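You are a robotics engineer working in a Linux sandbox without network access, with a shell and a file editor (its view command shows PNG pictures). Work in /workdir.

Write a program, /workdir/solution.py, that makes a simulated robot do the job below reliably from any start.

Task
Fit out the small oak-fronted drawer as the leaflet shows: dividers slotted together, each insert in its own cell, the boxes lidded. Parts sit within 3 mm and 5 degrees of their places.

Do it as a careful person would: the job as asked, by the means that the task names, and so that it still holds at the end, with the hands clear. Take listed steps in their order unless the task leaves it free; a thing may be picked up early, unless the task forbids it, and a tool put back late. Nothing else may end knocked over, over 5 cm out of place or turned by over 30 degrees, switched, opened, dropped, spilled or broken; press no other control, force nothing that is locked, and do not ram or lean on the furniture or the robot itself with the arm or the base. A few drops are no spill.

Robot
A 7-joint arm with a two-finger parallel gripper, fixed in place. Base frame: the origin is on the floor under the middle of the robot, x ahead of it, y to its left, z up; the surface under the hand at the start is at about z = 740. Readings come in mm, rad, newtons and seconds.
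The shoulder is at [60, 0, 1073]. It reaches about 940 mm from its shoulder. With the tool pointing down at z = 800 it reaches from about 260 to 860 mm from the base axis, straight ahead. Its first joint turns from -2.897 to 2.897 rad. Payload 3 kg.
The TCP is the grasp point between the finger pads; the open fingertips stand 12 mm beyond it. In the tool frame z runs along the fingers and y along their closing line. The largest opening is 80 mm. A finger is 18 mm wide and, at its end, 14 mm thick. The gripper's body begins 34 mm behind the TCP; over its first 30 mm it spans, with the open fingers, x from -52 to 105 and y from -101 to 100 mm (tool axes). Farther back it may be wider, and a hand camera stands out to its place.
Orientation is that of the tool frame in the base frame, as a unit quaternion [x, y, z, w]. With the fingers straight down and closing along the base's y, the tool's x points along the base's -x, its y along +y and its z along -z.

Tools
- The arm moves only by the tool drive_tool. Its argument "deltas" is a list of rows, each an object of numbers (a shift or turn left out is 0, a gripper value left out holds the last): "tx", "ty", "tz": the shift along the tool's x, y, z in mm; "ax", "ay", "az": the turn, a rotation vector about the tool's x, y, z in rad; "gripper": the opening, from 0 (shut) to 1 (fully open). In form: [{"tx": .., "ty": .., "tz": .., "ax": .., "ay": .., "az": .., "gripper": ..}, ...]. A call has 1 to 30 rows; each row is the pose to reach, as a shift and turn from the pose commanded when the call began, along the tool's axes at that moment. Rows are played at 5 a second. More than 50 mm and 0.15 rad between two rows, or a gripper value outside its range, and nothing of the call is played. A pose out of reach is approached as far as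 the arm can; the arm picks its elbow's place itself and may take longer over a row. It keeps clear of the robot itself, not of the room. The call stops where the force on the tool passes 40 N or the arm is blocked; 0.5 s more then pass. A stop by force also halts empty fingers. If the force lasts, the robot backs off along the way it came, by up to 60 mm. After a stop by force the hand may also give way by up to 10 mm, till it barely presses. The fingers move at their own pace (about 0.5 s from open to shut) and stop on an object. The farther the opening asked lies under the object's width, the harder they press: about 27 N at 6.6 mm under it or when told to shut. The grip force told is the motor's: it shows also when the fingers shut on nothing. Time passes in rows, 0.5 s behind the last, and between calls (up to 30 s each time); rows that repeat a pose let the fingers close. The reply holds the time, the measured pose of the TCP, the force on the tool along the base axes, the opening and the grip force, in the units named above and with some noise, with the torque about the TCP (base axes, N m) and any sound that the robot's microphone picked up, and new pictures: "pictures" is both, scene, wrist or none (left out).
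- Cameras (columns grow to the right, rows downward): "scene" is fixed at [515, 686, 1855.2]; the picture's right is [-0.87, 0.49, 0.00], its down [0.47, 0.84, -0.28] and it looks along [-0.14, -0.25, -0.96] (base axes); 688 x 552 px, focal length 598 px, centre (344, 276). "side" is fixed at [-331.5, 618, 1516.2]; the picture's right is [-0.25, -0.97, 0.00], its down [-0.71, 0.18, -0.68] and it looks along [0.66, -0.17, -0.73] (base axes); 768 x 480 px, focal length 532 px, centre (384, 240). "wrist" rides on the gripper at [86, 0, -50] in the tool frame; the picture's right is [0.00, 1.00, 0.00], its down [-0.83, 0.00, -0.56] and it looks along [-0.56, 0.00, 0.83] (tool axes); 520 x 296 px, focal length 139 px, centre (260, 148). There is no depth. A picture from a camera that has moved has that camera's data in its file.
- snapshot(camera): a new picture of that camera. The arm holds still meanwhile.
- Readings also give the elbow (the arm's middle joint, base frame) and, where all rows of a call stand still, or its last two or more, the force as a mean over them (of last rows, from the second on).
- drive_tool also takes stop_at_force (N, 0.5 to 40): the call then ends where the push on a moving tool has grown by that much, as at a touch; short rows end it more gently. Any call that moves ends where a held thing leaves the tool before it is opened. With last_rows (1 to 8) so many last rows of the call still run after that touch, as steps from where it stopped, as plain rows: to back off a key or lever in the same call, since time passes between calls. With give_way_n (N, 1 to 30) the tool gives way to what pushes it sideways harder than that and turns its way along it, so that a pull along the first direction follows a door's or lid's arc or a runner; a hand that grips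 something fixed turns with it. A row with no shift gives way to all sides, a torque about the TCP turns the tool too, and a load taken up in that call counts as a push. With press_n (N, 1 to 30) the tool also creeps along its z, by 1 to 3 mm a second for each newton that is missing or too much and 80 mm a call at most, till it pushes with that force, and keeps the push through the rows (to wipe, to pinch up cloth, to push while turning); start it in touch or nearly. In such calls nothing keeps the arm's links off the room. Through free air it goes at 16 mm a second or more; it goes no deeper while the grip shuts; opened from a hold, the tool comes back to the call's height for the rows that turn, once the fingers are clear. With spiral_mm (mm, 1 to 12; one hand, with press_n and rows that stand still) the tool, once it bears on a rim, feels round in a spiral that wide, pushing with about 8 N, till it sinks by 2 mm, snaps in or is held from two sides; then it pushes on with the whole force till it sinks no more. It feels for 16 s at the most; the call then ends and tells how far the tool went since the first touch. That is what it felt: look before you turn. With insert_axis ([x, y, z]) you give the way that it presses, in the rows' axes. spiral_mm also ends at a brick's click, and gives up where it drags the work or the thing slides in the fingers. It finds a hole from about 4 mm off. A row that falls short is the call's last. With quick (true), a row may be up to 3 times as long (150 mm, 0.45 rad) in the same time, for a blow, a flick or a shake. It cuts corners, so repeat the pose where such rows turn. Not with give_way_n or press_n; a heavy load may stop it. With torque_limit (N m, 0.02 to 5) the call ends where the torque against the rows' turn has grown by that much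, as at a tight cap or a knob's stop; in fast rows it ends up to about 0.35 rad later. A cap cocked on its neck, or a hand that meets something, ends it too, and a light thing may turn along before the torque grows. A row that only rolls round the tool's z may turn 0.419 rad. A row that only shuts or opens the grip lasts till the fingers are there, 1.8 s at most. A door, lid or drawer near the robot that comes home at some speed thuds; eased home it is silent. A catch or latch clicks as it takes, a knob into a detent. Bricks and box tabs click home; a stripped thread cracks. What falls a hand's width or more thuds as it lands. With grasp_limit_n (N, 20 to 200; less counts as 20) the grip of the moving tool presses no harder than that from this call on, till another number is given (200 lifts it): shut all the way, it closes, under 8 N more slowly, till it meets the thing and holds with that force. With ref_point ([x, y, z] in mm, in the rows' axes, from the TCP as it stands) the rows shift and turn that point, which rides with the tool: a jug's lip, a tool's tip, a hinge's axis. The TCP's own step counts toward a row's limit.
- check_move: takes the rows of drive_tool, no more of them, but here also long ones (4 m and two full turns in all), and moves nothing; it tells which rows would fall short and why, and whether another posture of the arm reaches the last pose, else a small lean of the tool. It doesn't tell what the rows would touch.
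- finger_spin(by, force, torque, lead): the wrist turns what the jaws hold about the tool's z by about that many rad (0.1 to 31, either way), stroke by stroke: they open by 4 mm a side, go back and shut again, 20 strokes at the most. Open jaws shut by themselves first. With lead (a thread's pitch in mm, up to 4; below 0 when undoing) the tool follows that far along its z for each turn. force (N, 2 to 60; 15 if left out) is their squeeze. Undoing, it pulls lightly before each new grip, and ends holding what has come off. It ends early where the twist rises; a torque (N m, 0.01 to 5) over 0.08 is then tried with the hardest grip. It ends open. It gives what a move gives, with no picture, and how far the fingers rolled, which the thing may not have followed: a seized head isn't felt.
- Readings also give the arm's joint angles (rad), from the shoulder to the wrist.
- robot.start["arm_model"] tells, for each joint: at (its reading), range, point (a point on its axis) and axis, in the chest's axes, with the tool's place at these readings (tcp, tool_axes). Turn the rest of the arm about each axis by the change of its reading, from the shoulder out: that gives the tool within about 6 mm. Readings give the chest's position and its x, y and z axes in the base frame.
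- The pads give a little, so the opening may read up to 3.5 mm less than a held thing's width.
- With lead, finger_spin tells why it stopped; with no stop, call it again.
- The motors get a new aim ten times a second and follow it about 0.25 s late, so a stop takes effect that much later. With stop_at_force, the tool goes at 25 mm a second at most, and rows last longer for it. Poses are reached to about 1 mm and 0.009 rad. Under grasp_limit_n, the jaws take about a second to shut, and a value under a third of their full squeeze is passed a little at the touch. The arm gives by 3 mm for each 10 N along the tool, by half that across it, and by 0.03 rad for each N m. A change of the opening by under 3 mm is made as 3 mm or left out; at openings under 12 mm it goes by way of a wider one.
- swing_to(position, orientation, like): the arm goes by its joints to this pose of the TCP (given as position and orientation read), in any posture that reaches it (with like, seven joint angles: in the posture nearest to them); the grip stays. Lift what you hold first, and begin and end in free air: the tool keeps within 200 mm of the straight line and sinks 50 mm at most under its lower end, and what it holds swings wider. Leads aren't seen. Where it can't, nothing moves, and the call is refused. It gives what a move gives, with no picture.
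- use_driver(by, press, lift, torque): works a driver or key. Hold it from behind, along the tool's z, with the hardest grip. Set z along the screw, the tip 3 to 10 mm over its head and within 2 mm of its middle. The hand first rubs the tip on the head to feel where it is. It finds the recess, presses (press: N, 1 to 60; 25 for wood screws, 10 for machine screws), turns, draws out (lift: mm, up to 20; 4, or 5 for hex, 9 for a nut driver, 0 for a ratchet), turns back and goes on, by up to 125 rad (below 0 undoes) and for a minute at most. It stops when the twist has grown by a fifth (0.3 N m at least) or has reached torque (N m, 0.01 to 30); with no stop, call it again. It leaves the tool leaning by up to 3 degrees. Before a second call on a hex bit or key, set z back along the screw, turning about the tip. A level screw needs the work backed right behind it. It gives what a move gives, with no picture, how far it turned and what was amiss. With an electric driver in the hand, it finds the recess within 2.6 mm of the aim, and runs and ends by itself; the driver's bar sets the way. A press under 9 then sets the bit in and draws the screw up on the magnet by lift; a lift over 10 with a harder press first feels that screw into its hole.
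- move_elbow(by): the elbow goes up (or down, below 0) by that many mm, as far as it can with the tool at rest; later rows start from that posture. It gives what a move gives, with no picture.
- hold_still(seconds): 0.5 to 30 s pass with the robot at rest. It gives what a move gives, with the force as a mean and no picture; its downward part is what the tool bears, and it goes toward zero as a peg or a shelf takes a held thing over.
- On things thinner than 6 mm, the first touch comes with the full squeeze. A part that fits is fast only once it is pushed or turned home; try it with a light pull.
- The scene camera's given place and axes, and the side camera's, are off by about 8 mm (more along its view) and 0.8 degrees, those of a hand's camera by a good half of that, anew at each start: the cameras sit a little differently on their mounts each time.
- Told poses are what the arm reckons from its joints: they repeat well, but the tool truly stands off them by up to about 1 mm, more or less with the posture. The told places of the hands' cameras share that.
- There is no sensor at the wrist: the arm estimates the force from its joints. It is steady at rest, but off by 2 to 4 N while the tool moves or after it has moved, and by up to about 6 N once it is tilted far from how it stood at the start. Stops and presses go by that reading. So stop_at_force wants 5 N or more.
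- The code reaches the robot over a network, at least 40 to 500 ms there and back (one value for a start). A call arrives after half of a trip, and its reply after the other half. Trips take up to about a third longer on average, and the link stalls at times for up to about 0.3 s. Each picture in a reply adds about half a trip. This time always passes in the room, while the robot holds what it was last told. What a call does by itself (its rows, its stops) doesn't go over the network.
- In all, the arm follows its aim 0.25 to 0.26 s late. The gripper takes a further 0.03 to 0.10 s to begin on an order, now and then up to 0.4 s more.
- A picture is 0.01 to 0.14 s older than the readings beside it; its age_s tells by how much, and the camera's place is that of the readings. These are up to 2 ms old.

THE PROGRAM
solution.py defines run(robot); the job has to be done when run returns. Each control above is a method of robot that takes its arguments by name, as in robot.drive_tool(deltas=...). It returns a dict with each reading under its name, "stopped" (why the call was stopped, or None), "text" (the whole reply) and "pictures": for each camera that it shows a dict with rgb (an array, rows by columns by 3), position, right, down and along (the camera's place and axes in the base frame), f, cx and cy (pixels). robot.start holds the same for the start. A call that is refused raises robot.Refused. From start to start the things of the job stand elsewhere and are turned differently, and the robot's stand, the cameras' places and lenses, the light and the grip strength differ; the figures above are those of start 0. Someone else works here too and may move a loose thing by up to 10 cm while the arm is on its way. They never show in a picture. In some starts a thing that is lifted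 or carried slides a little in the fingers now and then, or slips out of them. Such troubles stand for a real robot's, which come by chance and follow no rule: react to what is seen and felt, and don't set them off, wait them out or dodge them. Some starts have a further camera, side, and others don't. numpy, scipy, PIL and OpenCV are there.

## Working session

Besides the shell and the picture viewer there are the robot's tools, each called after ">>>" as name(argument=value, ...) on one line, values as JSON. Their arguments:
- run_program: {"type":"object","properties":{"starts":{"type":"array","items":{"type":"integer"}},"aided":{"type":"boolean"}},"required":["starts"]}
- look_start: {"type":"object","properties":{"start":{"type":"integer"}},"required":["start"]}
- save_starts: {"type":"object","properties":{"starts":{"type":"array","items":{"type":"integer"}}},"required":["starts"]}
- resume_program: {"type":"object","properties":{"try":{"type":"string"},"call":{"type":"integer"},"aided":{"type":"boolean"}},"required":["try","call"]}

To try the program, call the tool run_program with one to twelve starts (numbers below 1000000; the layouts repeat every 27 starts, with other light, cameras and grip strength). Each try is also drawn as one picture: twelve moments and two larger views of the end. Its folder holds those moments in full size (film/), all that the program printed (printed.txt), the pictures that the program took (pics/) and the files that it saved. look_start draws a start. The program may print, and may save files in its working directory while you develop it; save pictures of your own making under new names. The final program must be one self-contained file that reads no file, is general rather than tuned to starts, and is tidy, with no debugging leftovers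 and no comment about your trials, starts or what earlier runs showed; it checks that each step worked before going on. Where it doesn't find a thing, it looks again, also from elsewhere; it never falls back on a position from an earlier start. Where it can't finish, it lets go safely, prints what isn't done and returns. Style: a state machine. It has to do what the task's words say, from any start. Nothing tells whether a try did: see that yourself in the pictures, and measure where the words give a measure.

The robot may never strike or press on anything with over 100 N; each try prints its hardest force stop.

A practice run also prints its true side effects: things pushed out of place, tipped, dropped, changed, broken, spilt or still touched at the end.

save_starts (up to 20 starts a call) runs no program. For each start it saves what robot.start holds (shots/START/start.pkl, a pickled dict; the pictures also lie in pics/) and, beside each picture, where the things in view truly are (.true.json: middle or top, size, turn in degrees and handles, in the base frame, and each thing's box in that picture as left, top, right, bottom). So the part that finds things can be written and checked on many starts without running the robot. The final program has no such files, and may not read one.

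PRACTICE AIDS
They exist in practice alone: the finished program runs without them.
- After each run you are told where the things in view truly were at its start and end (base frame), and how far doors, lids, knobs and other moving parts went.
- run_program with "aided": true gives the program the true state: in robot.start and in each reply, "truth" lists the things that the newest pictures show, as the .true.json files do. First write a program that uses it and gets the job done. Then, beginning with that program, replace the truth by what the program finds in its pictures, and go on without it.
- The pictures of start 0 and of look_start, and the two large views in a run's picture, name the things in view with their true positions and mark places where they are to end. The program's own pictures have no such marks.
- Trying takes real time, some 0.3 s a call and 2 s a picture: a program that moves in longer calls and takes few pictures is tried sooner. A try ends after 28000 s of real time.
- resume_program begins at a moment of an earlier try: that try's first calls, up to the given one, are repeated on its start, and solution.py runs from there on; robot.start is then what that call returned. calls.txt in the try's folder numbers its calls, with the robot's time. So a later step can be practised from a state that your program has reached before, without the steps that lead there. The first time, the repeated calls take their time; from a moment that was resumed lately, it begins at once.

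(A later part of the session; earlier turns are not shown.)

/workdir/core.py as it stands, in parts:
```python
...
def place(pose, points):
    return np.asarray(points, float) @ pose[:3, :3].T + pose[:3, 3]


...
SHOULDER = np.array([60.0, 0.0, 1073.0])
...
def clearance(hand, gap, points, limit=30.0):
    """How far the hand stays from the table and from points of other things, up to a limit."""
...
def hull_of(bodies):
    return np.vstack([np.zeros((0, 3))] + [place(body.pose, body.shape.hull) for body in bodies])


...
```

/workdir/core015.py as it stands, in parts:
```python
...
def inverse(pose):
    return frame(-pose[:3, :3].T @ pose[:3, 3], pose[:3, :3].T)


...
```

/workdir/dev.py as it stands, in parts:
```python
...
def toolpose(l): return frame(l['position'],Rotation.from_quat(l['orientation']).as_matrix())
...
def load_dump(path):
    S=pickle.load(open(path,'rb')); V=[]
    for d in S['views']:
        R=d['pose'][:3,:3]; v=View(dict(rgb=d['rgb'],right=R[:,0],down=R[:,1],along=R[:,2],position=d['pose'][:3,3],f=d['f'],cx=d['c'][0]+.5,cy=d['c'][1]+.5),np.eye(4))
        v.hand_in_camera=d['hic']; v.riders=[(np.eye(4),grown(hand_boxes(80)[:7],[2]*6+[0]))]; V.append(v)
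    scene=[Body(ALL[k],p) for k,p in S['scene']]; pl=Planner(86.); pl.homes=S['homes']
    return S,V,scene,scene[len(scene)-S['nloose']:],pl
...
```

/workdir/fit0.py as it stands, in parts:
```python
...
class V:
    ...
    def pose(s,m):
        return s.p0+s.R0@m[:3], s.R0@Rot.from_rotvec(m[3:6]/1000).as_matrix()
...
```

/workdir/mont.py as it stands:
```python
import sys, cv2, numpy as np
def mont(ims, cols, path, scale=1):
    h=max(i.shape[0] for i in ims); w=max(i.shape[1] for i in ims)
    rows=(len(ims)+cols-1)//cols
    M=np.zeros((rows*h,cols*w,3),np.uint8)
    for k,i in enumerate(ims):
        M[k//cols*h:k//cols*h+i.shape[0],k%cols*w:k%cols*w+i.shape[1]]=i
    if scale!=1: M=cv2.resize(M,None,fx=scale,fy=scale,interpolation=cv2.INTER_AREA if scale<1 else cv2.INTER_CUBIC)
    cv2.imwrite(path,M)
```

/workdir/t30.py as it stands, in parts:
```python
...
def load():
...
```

```bash
cd /workdir; for r in runs/037*; do grep -v 'pic\|dump\|STATE\|^sight\|^sits.*False' $r/dbg.txt | cut -c1-150 | sed -n '/TOPPLE/,$p' | head -80; done
```

```text
TOPPLE stand None
plan stand at (-99, -66) [246.92 525.87 748.  ] FALLEN  [23.0, 0.0, 3.6] lean 0.0 (0.0, 0.0, 0.0) 0.0 margin 125.9
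grasp 0.2 [ 0.46  0.39  0.38 -2.6   2.79 -2.65]
gap 14.2 [-1.7  1.4  0.2] 45.5
in hand 1 0.67 [  1.17  -0.03  -1.03  -1.43   4.69 -25.7 ]
insert -1.31 drop 0.0 [-0.9  0.6  2.4] 14.2
sits stand at (-99, -66) 1 True 0.25 [-0.   -0.25 -0.02 -0.81] 0.44 27.06 [  1.4   1.5  26.   22.  -14.7  -4.4]
PRINT Placed the stand at (-99, -66).
TOPPLE cup [[  0.93   0.37   0.  ]
 [615.68 282.13 770.  ]]
route 2 16.25
approach cup True 0.5 0.35 [-1.58  0.03  0.    0.    0.   -0.31]
refind []
!! call 53 stopped in row 7: the arm was blocked; the commanded pose is now the measured one [] [702.2, 323.6, 829.0] 80.0
lower 16.44 [-2.9 -1.3 -1. ] stopped in row 7: the arm was blocked; t
!! call 54 stopped in row 2: the arm was blocked (forearm on something outside); the commanded pose is now the measured one [] [704.1, 322.3, 830.1] 8
lower 17.54 [-2.9 -1.1 -0.6] stopped in row 2: the arm was blocked (f
route 3 20.0
survey 5 [('cu', 0.62, 703.0, 322.0), ('cu', 0.62, 535.0, 362.0)]
elbow -108.37 -50.47 [0.009, 0.866, 0.586, 1.065, -0.628, 1.728, -0.422]
plan cup at (-99, 66) [535.18 362.32 740.  ]   [80.0, 60.0, 0.7] lean 0.0 (0.0, 0.0, 0.0) 0.0 margin 139.39
approach cup True 0.57 0.64 [-0.11 -0.21  0.    0.    0.   48.78]
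grasp 0.51 [-0.62  0.03 -0.07 -1.81  1.25  2.56]
gap 56.9 [-1.5  0.3  0.7] 45.1
in hand 1 0.69 [ -0.64   0.12   0.24  -0.43 -16.88  -0.  ]
lower 2.79 [-1.4 -0.5  1.8] stopped in row 15: the force on the tool
lower 2.79 [-1.4 -0.5  1.7] stopped in row 2: the force on the tool 
insert 0.79 drop 0.0 [-1.4 -0.5  1.7] 56.9
sits cup at (-99, 66) 2 True 0.33 [ 0.91  0.39  0.3  -0.  ] 0.33 0.78 [  1.4  -0.1   0.6  -5.6  -4.6 -11.6]
PRINT Placed the cup at (-99, 66).
TOPPLE cup [[  0.93  -0.37   0.  ]
 [614.01 302.83 770.  ]]
approach cup True 0.64 0.45 [  0.91   0.75   0.     0.     0.   -43.86]
grasp 0.32 [-0.31 -0.63 -0.76  3.16  0.69  2.99]
gap 57.3 [-1.9 -0.5 -1.2] 44.9
MOUTH [-1.5263498, -0.45268965] [ 0.93 -0.38  0.  ]
SEARCH 5 0.53 [658.38 296.67 768.21] lean 89.83 [354.6   62.87  28.21]
elbow -98.24 -21.03 [0.222, 0.885, 0.195, 1.286, 0.093, 1.239, -2.429]
plan cup at (99, 66) [618.56 312.9  768.08] FALLEN ASIDE [80.0, 150.0, 12.2] lean 30.22 (0.0, 0.0, 0.0) 0.0 margin 37.38
grasp 0.35 [-1.67  0.02 -0.31 -0.21  5.59  1.06]
grasp 0.3 [ 0.89  0.21 -1.1  -0.56  7.67  2.49]
gap 56.5 [-1.4 -0.9 -0.1] 45.0
in hand 1 0.65 [-0.44  0.89  0.62 -0.34  0.02 -0.16]
SEARCH 5 0.52 [564.45 280.99 783.65] lean 0.32 [299.01 -14.45  43.65]
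plan cup at (99, 66) [564.22 281.   740.65]   [80.0, 60.0, 0.6] lean 0.0 (0.0, 0.0, 0.0) 0.0 margin 134.31
approach cup True 0.21 0.64 [ 0.34  0.2   0.    0.    0.   -1.89]
refind []
survey 5 [('cu', 0.35, 565.0, 281.0)]
plan cup at (99, 66) [563.98 280.68 740.  ]   [80.0, 30.0, 0.7] lean 0.0 (0.0, 0.0, 0.0) 0.0 margin 134.22
approach cup True 0.25 0.64 [0.54 0.78 0.   0.   0.   0.01]
refind []
survey 5 [('cu', 0.34, 565.0, 281.0)]
plan cup at (99, 66) [564.27 280.93 740.  ]   [80.0, 30.0, 0.6] lean 0.0 (0.0, 0.0, 0.0) 0.0 margin 134.31
approach cup True 0.27 0.64 [0.42 0.35 0.   0.   0.   0.01]
refind []
survey 5 [('cu', 0.37, 565.0, 281.0)]
plan cup at (99, 66) [563.95 280.94 740.  ]   [80.0, 30.0, 0.7] lean 0.0 (0.0, 0.0, 0.0) 0.0 margin 134.24
approach cup True 0.25 0.64 [0.49 0.6  0.   0.   0.   0.07]
refind []
survey 5 [('cu', 0.36, 565.0, 281.0)]
plan cup at (99, 66) [564.26 280.74 740.  ]   [80.0, 30.0, 0.7] lean 0.0 (0.0, 0.0, 0.0) 0.0 margin 134.29
approach cup True 0.21 0.64 [0.15 0.97 0.   0.   0.   0.04]
refind []
survey 5 [('cu', 0.34, 565.0, 281.0)]
plan cup at (99, 66) [564.07 280.92 740.  ]   [80.0, 30.0, 0.7] lean 0.0 (0.0, 0.0, 0.0) 0.0 margin 134.27
approach cup True 0.24 0.64 [0.67 0.6  0.   0.   0.   0.02]
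refind []
survey 5 [('cu', 0.35, 565.0, 281.0)]
plan cup at (99, 66) [564.   280.81 740.  ]   [80.0, 30.0, 0.7] lean 0.0 (0.0, 0.0, 0.0) 0.0 margin 134.24
approach cup True 0.2 0.64 [ 0.54  0.61  0.    0.    0.   -0.01]
refind []
survey 5 [('cu', 0.37, 565.0, 281.0)]
PRINT Cannot go on: the cup at (99, 66) was not found, reached or got in, in 8 tries
PRINT Not done: cup at (99, 66)
```

```bash
cd /workdir; cat > t70.py <<'E'
from dev import *
import glob
L=pickle.load(open('runs/037_start216/log.pkl','rb')); b=L[53][2]; P=toolpose(b); print(P.round(2),b['joint angles'],b['elbow'])
S,V,scene,loose,pl=load_dump(sorted(glob.glob('runs/037_start216/search*.pkl'))[-1]); board=hull_of(scene[1:2])
hub=place(P,(0,0,-207)); d=place(inverse(P),SHOULDER)*(1,1,0); W=place(P,d/np.linalg.norm(d)*88+(0,0,-207)); E=np.array(b['elbow'])
print(hub,W,[np.linalg.norm(board-(W+(E-W)*k),axis=1).min().round() for k in np.linspace(0,1,6)],np.linalg.norm(board-hub,axis=1).min(),clearance(P,80,board,99), scene[1].pose[:3,3])
ims=[cv2.imread(f) for f in sorted(glob.glob('runs/037_start216/ov*moved.jpg'))[1:3]]
cv2.imwrite('v/a.png',np.hstack([i[100:500,250:800] for i in ims]+[cv2.resize(V[2].rgb[::-1,::-1,::-1].copy(),None,fx=2,fy=2)[100:500,250:800]]))
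E
rm -f v/a.png; python3 t70.py
```

```text
[[  0.13   0.92   0.36 702.2 ]
 [  0.31  -0.39   0.87 323.6 ]
 [  0.94  -0.    -0.34 829.  ]
 [  0.     0.     0.     1.  ]] [-0.394, 1.545, 0.977, 1.178, -2.567, -0.464, -2.07] [379.0, -58.8, 1035.0]
[626.87 144.16 899.53] [547.14 180.61 907.13] [374.0, 437.0, 501.0, 564.0, 628.0, 692.0] 379.17689102092726 58.83372218960915 [518.03 594.2  740.  ]
```

View /workdir/v/a.png

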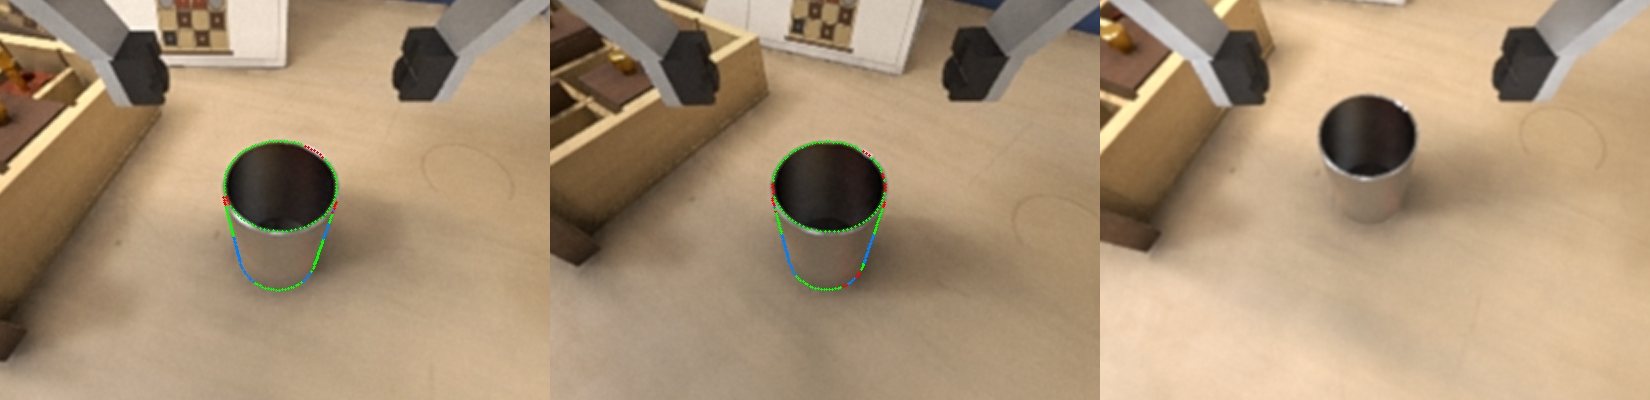

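```bash
cd /workdir && wc -l src/* && cat src/20_shapes.py
```

```text
     7 src/00_head.txt
    91 src/10_geometry.py
   276 src/20_shapes.py
   177 src/30_vision.py
   338 src/40_find.py
   125 src/50_arm.py
   303 src/60_plan.py
   699 src/70_job.py
  2016 total
# ------------------------------------------------------------------- shapes

WALL_TOP, FLOOR, PITCH = 66.0, 8.0, 66.0
HALF_WIDTH, HALF_DEPTH, WALL, GROOVE = 129.0, 96.0, 11.7, 3.65
OAK_TOP, OAK_MIDDLE = 95.0, -117.0
DIVIDER_HEIGHT, SHORT_END, RACK = 40.0, 98.5, 6.0


class Shape:
    """A rigid thing, its origin in the middle of its foot: edges and colours to see, boxes to avoid.

    Its outline is searched for at the given level, and repeats after a turn by `period` degrees.
    """

    def __init__(self, kind, level, period, spacing=3.0):
        self.kind, self.level, self.period, self.spacing = kind, level, period, spacing
        self.spots = {}  # colour: points, each with the way that has to be up for it to count, if any
        self.edges = np.zeros((0, 10))  # point, tangent, direction of the brighter side, length
        self.boxes = np.zeros((0, 6))
        self.hull = np.zeros((0, 3))  # points on the surface

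    def line(self, a, b, bright=(0, 0, 0), least=2):
        a, b = np.array(a, float), np.array(b, float)
        length = np.linalg.norm(b - a)
        tangent, trim = (b - a) / length, min(2.0, length / 5)
        points = np.linspace(a + trim * tangent, b - trim * tangent, max(least, int(length / self.spacing)))
        rest = np.tile(np.r_[tangent, bright, length / len(points)], (len(points), 1))
        self.edges = np.vstack([self.edges, np.c_[points, rest]])

    def circle(self, centre, radius, bright=0, spacing=None):
        spacing = spacing or self.spacing
        angle = np.linspace(0, 2 * np.pi, int(2 * np.pi * radius / spacing), endpoint=False)
        out = np.c_[np.cos(angle), np.sin(angle), 0 * angle]
        along = np.c_[-out[:, 1], out[:, 0], out[:, 2]]
        self.edges = np.vstack([self.edges, np.c_[centre + radius * out, along, bright * out, 0 * angle + spacing]])

    def square(self, half, z, bright=0):
        for s in (-1, 1):
            self.line((-half, s * half, z), (half, s * half, z), (0, s * bright, 0))
            self.line((s * half, -half, z), (s * half, half, z), (s * bright, 0, 0))

    def cuboid(self, half, low, high):
        self.square(half, low)
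        self.square(half, high)
        for x, y in itertools.product((-half, half), repeat=2):
            self.line((x, y, low), (x, y, high))
        self.solid((-half, half), (-half, half), (low, high))

    def paint(self, colour, xs, ys, zs, up=(0, 0, 0)):
        points = np.array([point + up for point in itertools.product(xs, ys, zs)], float)
        self.spots[colour] = np.vstack([self.spots.get(colour, points[:0]), points])

    def paint_sides(self, colour, radius, zs, count=4):
        """Spots all round the axis, of which those on top count when the shape lies on its side."""
        for angle in np.arange(count) * 2 * np.pi / count:
            x, y, weight = np.cos(angle), np.sin(angle), 0.66 if count > 4 else 1
            self.paint(colour, [radius * x], [radius * y], zs, (weight * x, weight * y, 0))

    def solid(self, xs, ys, zs):
        box = np.r_[sorted(xs), sorted(ys), sorted(zs)]
        self.boxes = np.vstack([self.boxes, box])
        ticks = [np.linspace(a, b, 2 + int((b - a) / 10)) for a, b in box.reshape(3, 2)]
        grid = np.stack(np.meshgrid(*ticks), -1).reshape(-1, 3)
        self.hull = np.vstack([self.hull, grid[box_distance(grid, box[None]) > -0.01]])

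    def edges_from(self, eye):
        return self.edges

    def only(self, edges):
        """The shape with a choice of its edges."""
        shape = copy.copy(self)
        shape.edges = self.edges[edges]
        return shape

    @property
    def middle(self):
        return (self.hull.min(0) + self.hull.max(0)) / 2

    def flips(self, pose):
        """A pose, and the one upside down that looks most like it."""
        return pose, pose @ shift(z=self.level) @ turn("x", 180)

    @property
    def twists(self):
        """The turns that leave it looking the same."""
        return np.arange(0, 360, self.period or 30)


def drawer_shape():
    """x runs to the right and y to the back, as seen from the oak front."""
    shape = Shape("drawer", WALL_TOP, 360, spacing=6.0)
    a, b, top = HALF_WIDTH, HALF_DEPTH, WALL_TOP
    for axes, reach, span, grooves in (([0, 1, 2], b, a, (-PITCH, 0, PITCH)),
                                       ([1, 0, 2], a, b, (-PITCH / 2, PITCH / 2))):
        def at(*point, axes=axes):
            return [point[k] for k in axes]

        cuts = np.r_[-span, np.add.outer(grooves, (-GROOVE, GROOVE)).ravel(), span].reshape(-1, 2)
        for s in (-1, 1):
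            face = s * reach
            for start, end in cuts:
                shape.line(at(start, face, top), at(end, face, top), at(0, s, 0))
                shape.line(at(start, face, FLOOR), at(end, face, FLOOR))
                shape.solid(*at((start, end), (face, face + 4 * s), (0, top)))
            for groove in grooves:
                shape.line(at(groove - GROOVE, face + 4 * s, top), at(groove + GROOVE, face + 4 * s, top), at(0, s, 0))
                for k in (-1, 1):
                    lip = at(groove + GROOVE * k, face, top)
                    shape.line(at(groove + GROOVE * k, face, FLOOR + 5), lip, at(k, 0, 0))
                    shape.line(at(groove + GROOVE * k, face + 4 * s, top), lip, at(k, 0, 0))
            outer = face + WALL * s
            shape.line(at(-span - WALL, outer, top), at(span + WALL, outer, top))
            shape.solid(*at((-span - WALL, span + WALL), (face + 4 * s, outer), (0, top)))
    back, front, half, high = OAK_MIDDLE + 9, OAK_MIDDLE - 9, 157.0, OAK_TOP
    for y in (back, front):
        shape.line((-half, y, high), (half, y, high))
    for x in (-half, half):
        shape.line((x, back, high), (x, front, high))
        for y in (back, front):
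            shape.line((x, y, 10), (x, y, high))
    shape.solid((-half, half), (front, back), (0, high))
    return shape


def divider_shape(kind, spacing=4.0):
    """A thin board along x, with chamfered corners and notches through half its height."""
    shape = Shape(kind, DIVIDER_HEIGHT, 180, spacing)
    top, chamfer = DIVIDER_HEIGHT, 3.0
    if kind == "long divider":
        half, notches, notched, plain, root = 132.5, (-PITCH, 0, PITCH), top, 0, 19.5
    else:
        half, notches, notched, plain, root = 99.5, (-PITCH / 2, PITCH / 2), 0, top, 20.5
    tip, side = half - 1, 2.88  # where its eased edges are seen
    cuts = np.add.outer(notches, (-GROOVE, GROOVE)).ravel()
    outline = [(chamfer - tip, notched)]
    for start, end in cuts.reshape(-1, 2):
        outline += [(start, notched), (start, root), (end, root), (end, notched)]
    rise = np.sign(plain - notched) * chamfer
    end = [(tip - chamfer, notched), (tip, notched + rise), (tip, plain - rise), (tip - chamfer, plain)]
    outline += end + [(-x, z) for x, z in end[::-1]]
    for (x0, z0), (x1, z1) in zip(outline, outline[1:]):
        shape.line((x0, -side, z0), (x0, side, z0), least=4 if abs(x0) == tip - chamfer else 8)
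        for y in (-side, side):
            shape.line((x0, y, z0), (x1, y, z1))
    for start, end in np.r_[chamfer - half, cuts, half - chamfer].reshape(-1, 2):
        shape.solid((start, end), (-3, 3), (notched, root))
    shape.solid((chamfer - half, half - chamfer), (-3, 3), (plain, root))
    for s in (-1, 1):
        shape.solid((s * (half - 2 * chamfer), s * half), (-3, 3), (chamfer, top - chamfer))
        shape.paint("pine", np.linspace(8 - half, half - 8, 8), [0], [top / 2 * (1 + s)], (0, 0, s))
        shape.paint("pine", np.linspace(8 - half, half - 8, 8), [3 * s], [top / 2], (0, s, 0))
    return shape


def box_shape():
    shape = Shape("box", 56.0, 90)
    shape.cuboid(29, 0, 56)
    shape.square(25.5, 56, bright=1)
    shape.hull = shape.hull[np.abs(shape.hull[:, :2]).max(1) > 25]
    shape.paint("hollow", (-18, 0, 18), (-18, 0, 18), [56])
    shape.paint("walnut", (-29, 29), (-18, 0, 18), (15, 45))
    shape.paint("walnut", (-18, 0, 18), (-29, 29), (15, 45))
    return shape


def lid_shape():
    shape = Shape("lid", 11.6, 90)
    shape.cuboid(29, 6, 11.6)
    shape.solid((-24.5, 24.5), (-24.5, 24.5), (0, 6))
    shape.solid((-7, 7), (-7, 7), (12, 27.5))
    shape.circle((0, 0, 27.5), 7.5, spacing=1.5)
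    shape.paint("walnut", (-22, -12, 12, 22), (-22, -12, 12, 22), [11.6])
    shape.paint("brass", (-3, 3), (-3, 3), [28])
    return shape


def block_shape():
    shape = Shape("block", 30.0, 90)
    shape.cuboid(29, 0, 30)
    for x, y in itertools.product((-16, 16), repeat=2):
        shape.circle((x, y, 30), 10.5, bright=1)
    shape.solid((-7, 7), (-7, 7), (30, 68))
    shape.paint("cherry", (-24, -12, 12, 24), (-24, -12, 12, 24), [30])
    shape.paint_sides("cherry", 29, (7, 15, 23))
    shape.paint_sides("brass", 7, (57, 63))
    return shape


def stand_shape():
    shape = Shape("stand", 13.5, 90)
    shape.cuboid(29, 0, 13.5)
    shape.solid((-8, 8), (-8, 8), (13.5, 72))
    shape.paint("black", (-23, -13, 13, 23), (-23, -13, 13, 23), [13.5])
    shape.paint("brass", (-3, 3), (-3, 3), [72])
    shape.paint_sides("brass", 8, (40, 58))
    return shape


class Cup(Shape):
    """A round wall, whose outline depends on where it is seen from."""

    def __init__(self):
        super().__init__("cup", 86.0, 0, spacing=2.0)
        self.edges = self.edges_from((300, 0, 500))
        for angle in np.radians((15, 35, 55, 75)):
            x, y = 29 * np.cos(angle), 29 * np.sin(angle)
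            self.solid((-x, x), (-y, y), (0, 86))
        self.paint("steel", (-15, 0, 15), (-15, 0, 15), [86], (0, 0, 1))
        self.paint_sides("steel", 29.5, (15, 43, 70), count=8)

    def edges_from(self, eye):
        outline, away = Shape(self.kind, self.level, self.period, self.spacing), np.hypot(*eye[:2])
        inside = eye[2] > self.level + away / 6
        outline.circle((0, 0, self.level), 27.8 if inside else 29, bright=inside)
        outline.circle((0, 0, 0), 29)
        for side in (-1, 1) if away > 35 else ():
            angle = np.arctan2(eye[1], eye[0]) + side * np.arccos(29 / away)
            x, y = 29 * np.cos(angle), 29 * np.sin(angle)
            outline.line((x, y, 0), (x, y, self.level))
        return outline.edges


def leaflet_shape():
    """A board that leans back from its lower edge, on a plate."""
    shape = Shape("leaflet", 4.0, 360, spacing=6.0)
    half, length, board = 209.0, 300.0, shift(z=4) @ turn("x", -30)
    rim = place(board, [(-half, 0, length), (-half, 0, 0), (half, 0, 0), (half, 0, length)])
    for a, b, inward in zip(rim, rim[1:], ((1, 0, 0), (0, 0.5, 0.87), (-1, 0, 0))):
        shape.line(a, b, inward)
    for x, z in itertools.product(np.linspace(8 - half, half - 8, 9), (8, 100, 200)):
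        shape.paint("paper", *place(board, (x, 0, z))[:, None])
    for low in np.arange(0, length, 30):
        (_, _, z0), (_, y, z1) = place(board, [(0, 0, low), (0, 0, low + 30)])
        shape.solid((-half, half), (y, rim[0, 1] + 4), (z0, z1))
    grid = itertools.product(np.linspace(-half, half, 36), [0], np.linspace(0, length, 31))
    shape.hull = place(board, list(grid))
    return shape


def hand_boxes(gap):
    """The gripper, its camera and the wrist in the tool frame, for an opening."""
    half = gap / 2
    fingers = [[-w, w, *sorted((s * (half + near), s * (half + far))), low, high]
               for s in (-1, 1)
               for w, near, far, low, high in ((9, 0, 14, -8, 12), (10, 2, 21, -22, -8), (11, 4, 27, -34, -22))]
    return np.array(fingers + [[-19, 19, -102, 102, -50, -34], [-27, 27, -104, 104, -110, -50],
                               [-53, -19, -18, 18, -90, -46], [76, 114, -22, 22, -88, -49],
                               [19, 114, -22, 22, -112, -70], [-55, 55, -95, 55, -290, -110]], float)


DRAWER, LEAFLET = drawer_shape(), leaflet_shape()
SHAPES = {shape.kind: shape for shape in (divider_shape("long divider"), divider_shape("short divider"), box_shape(),
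                                          lid_shape(), block_shape(), stand_shape(), Cup())}


class Body:
    """A shape and where it is believed to be."""

    def __init__(self, shape, pose):
        self.shape, self.pose = shape, pose
        self.kind, self.score = shape.kind, 0.0

    @property
    def middle(self):
        return place(self.pose, self.shape.middle)

    @property
    def toppled(self):
        return 45 < lean(self.pose) < 135

    @property
    def fallen(self):
        """Whether it does not stand upright on the table or in the dividers' rack."""
        return lean(self.pose) > 2.5 or self.pose[2, 3] > TABLE + (RACK + 2 if "divider" in self.kind else 4)
```

```bash
cd /workdir && cat src/30_vision.py
```

```text
# ------------------------------------------------------------------- vision

def spread(across, up, tip, yaw):
    """Standard deviations of a pose: shifts in mm, turns in degrees."""
    return np.r_[across, across, up, np.radians([tip, tip, yaw])]


ON_TABLE = spread(20, 0, 0, 20)
FITTED = spread(2, 3, 3, 3)  # of a part that may lie in any way
MOUNT_SLACK = spread(4, 7, 0.6, 0.6)  # of a camera as told
CAMERA_SLACK = spread(0.7, 0.7, 0.15, 0.15)  # of the wrist camera once its mount is known


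class View:
    """One picture, with the pose of its camera and, for the wrist camera, of the hand."""

    def __init__(self, picture, mount=None):
        self.rgb = picture["rgb"]
        self.image = cv2.GaussianBlur((self.rgb.astype(np.float32) / 255) ** 2.2, (0, 0), 0.6)
        self.logs = np.log(cv2.GaussianBlur(self.rgb.astype(np.float32), (0, 0), 0.5) + 8)
        self.table_colour = None
        axes = Rotation.from_matrix(np.c_[picture["right"], picture["down"], picture["along"]])
        self.told = frame(picture["position"], axes.as_matrix())
        self.pose, self.slack = (self.told, MOUNT_SLACK) if mount is None else (self.told @ mount, CAMERA_SLACK)
        self.focal = picture["f"]
        self.centre = np.array([picture["cx"], picture["cy"]]) - 0.5
        self.hand_in_camera = np.eye(4)
        self.riders = []  # what moves with the hand and blocks the view: poses in the tool frame, and boxes

    @property
    def hand(self):
        return self.pose @ self.hand_in_camera

    def from_hand(self):
        """The same view in the tool frame."""
        view = copy.copy(self)
        view.pose = inverse(self.hand_in_camera)
        return view

    def project(self, points):
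        """Pixels and depths of points of the base frame."""
        local = place(inverse(self.pose), points)
        depth = np.maximum(local[..., 2], 1e-3)
        return self.centre + self.focal * local[..., :2] / depth[..., None], depth

    def sees(self, points, bodies=()):
        pixels, depth = self.project(points)
        size = np.array(self.rgb.shape[1::-1])
        seen = (depth > 25) & (pixels > 4).all(1) & (pixels < size - 5).all(1)
        screens = [(body.pose, body.shape.boxes) for body in bodies]
        screens += [(self.hand @ pose, boxes) for pose, boxes in self.riders]
        for pose, boxes in screens:
            back = inverse(pose)
            seen[seen] = ~hidden(place(back, self.pose[:3, 3]), place(back, points[seen]), boxes)
        return seen

    def sample(self, pixels, image=None):
        pixels = np.clip(pixels, -9, 9999).astype(np.float32)
        return cv2.remap(self.image if image is None else image, pixels[..., 0], pixels[..., 1],
                         cv2.INTER_LINEAR if image is not None else cv2.INTER_CUBIC,
                         borderMode=cv2.BORDER_REPLICATE)


def strength(contrast):
    """How far a step in colour counts as an edge, from 0 to 1."""
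    return np.clip((contrast - 0.015) / 0.07, 0, 1) ** 2


class Edges:
    """The edges of a body that a view should show, and where the picture has them."""

    def __init__(self, view, body, scene):
        self.view, self.body = view, body
        edges = body.shape.edges_from(place(inverse(body.pose), view.pose[:3, 3]))
        edges = edges[view.sees(place(body.pose, edges[:, :3]), [body] + [b for b in scene if b is not body])]
        pixels, along = self.pixels(edges[:, :3]), self.pixels(edges[:, :3] + edges[:, 3:6])
        length = np.linalg.norm(along - pixels, axis=1)
        keep = length > 0.12
        edges, pixels, along = edges[keep], pixels[keep], ((along - pixels) / (length[:, None] + 1e-9))[keep]
        self.points, self.along = edges[:, :3], along
        self.normal = np.c_[-along[:, 1], along[:, 0]]
        self.polarity = np.sign(((self.pixels(edges[:, :3] + edges[:, 6:9]) - pixels) * self.normal).sum(1))
        self.density = np.minimum(length[keep] * edges[:, 9] / 3, 1)
        self.found, self.contrast = pixels, np.zeros(len(pixels))

    def pixels(self, points):
        return self.view.project(place(self.body.pose, points))[0]

    def profiles(self, reach):
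        """Offsets across the edges, and at each the size of the step in colour, its peaks, and their contrast."""
        offsets = np.arange(-reach - 1, reach + 1.01, 0.25)
        across = self.pixels(self.points)[:, None] + offsets[:, None] * self.normal[:, None]
        colour = sum(self.view.sample(across + k * self.along[:, None]) for k in (-1, 0, 1)) / 3
        slope = colour[:, 4:] - colour[:, :-4]
        size = np.sqrt((slope ** 2).mean(2)) * (slope.sum(2) * self.polarity[:, None] >= 0)
        peak = size[:, 1:-1] * ((size[:, 1:-1] >= size[:, 2:]) & (size[:, 1:-1] >= size[:, :-2]))
        return offsets[3:-3], size, peak, peak / (colour[:, 3:-3].mean(2) + 0.03) / 2.5

    def measure(self, reach):
        """Finds the nearest strong step in colour across each edge, within reach pixels."""
        if not len(self.points):
            return self
        offsets, size, peak, contrast = self.profiles(reach)
        rows, best = np.arange(len(peak)), (peak * np.exp(-0.5 * (offsets / (0.6 * reach)) ** 2)).argmax(1)
        before, here, after = (size[rows, best + k] for k in range(3))
        bend = np.minimum(before - 2 * here + after, -1e-6)
        offset = offsets[best] + 0.25 * np.clip(0.5 * (before - after) / bend, -1, 1)
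        self.found, self.contrast = self.pixels(self.points) + offset[:, None] * self.normal, contrast[rows, best]
        return self

    def votes(self, pose, steps, reach=24):
        """For each step of the body along the axes of pose, how many of its edges would then lie on one."""
        if not len(self.points):
            return np.zeros(len(steps))
        offsets, _, _, contrast = self.profiles(reach)
        nearness = 1 / (1 + (np.subtract.outer(offsets, offsets) / 0.9) ** 2) ** 2
        worth = (strength(contrast)[:, :, None] * nearness).max(1)
        index = np.clip((self.slopes(pose) @ steps.T - offsets[0]) * 4 + 0.5, 0, len(offsets) - 1).astype(int)
        return np.take_along_axis(worth, index, 1).sum(0)

    def misses(self):
        return ((self.found - self.pixels(self.points)) * self.normal).sum(1)

    def weights(self, scale):
        return self.density * strength(self.contrast) / (1 + (self.misses() / scale) ** 2) ** 2

    def slopes(self, pose):
        """How far the edges move in the picture for a small step of the body along the axes of pose."""
        world = place(self.body.pose, self.points)
        local = place(inverse(self.view.pose), world)
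        pull = np.c_[self.normal, -(self.normal * local[:, :2]).sum(1) / local[:, 2]]
        pull = self.view.focal / local[:, 2:] * pull @ self.view.pose[:3, :3].T @ pose[:3, :3]
        return np.c_[pull, np.cross(place(inverse(pose), world), pull)]


class Freedom:
    """Lets bodies or cameras step in a fit, along their own axes or a pivot's, with a prior spread."""

    def __init__(self, things, sigma, pivot=None):
        self.things, self.sigma = things, np.asarray(sigma, float)
        self.pivot = np.eye(4) if pivot is None else pivot
        self.step = np.zeros(6)

    def slopes(self, edges):
        if edges.body in self.things:
            return edges.slopes(edges.body.pose @ self.pivot) * self.sigma
        if edges.view in self.things:
            return -edges.slopes(edges.view.pose @ self.pivot) * self.sigma
        return np.zeros((len(edges.points), 6))

    def advance(self, step):
        self.step += step
        for thing in self.things:
            thing.pose = thing.pose @ self.pivot @ from_step(step * self.sigma) @ inverse(self.pivot)


def fit(views, bodies, freedoms, scene=(), reaches=(4, 2.5, 1.5, 1.5)):
    """Moves what is free until the bodies' edges lie on those in the pictures. Returns the edges."""
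    scene = list(dict.fromkeys([*bodies, *scene]))
    for reach in reaches:
        seen = [Edges(view, body, scene).measure(reach) for view in views for body in bodies]
        for scale in (0.8 * reach, 0.55 * reach, 0.4 * reach):
            slopes = np.vstack([np.hstack([free.slopes(edges) for free in freedoms]) for edges in seen])
            weights = np.concatenate([edges.weights(scale) for edges in seen]) / 0.6 ** 2
            misses = np.concatenate([edges.misses() for edges in seen])
            steps = np.linalg.solve(slopes.T @ (slopes * weights[:, None]) + np.eye(slopes.shape[1]),
                                    slopes.T @ (weights * misses) - np.concatenate([f.step for f in freedoms]))
            for free, step in zip(freedoms, steps.reshape(-1, 6)):
                free.advance(step)
    return seen


def support(seen):
    """The share of the expected edges that the pictures bear out."""
    return sum(edges.weights(1.2).sum() for edges in seen) / (sum(edges.density.sum() for edges in seen) + 5)
```

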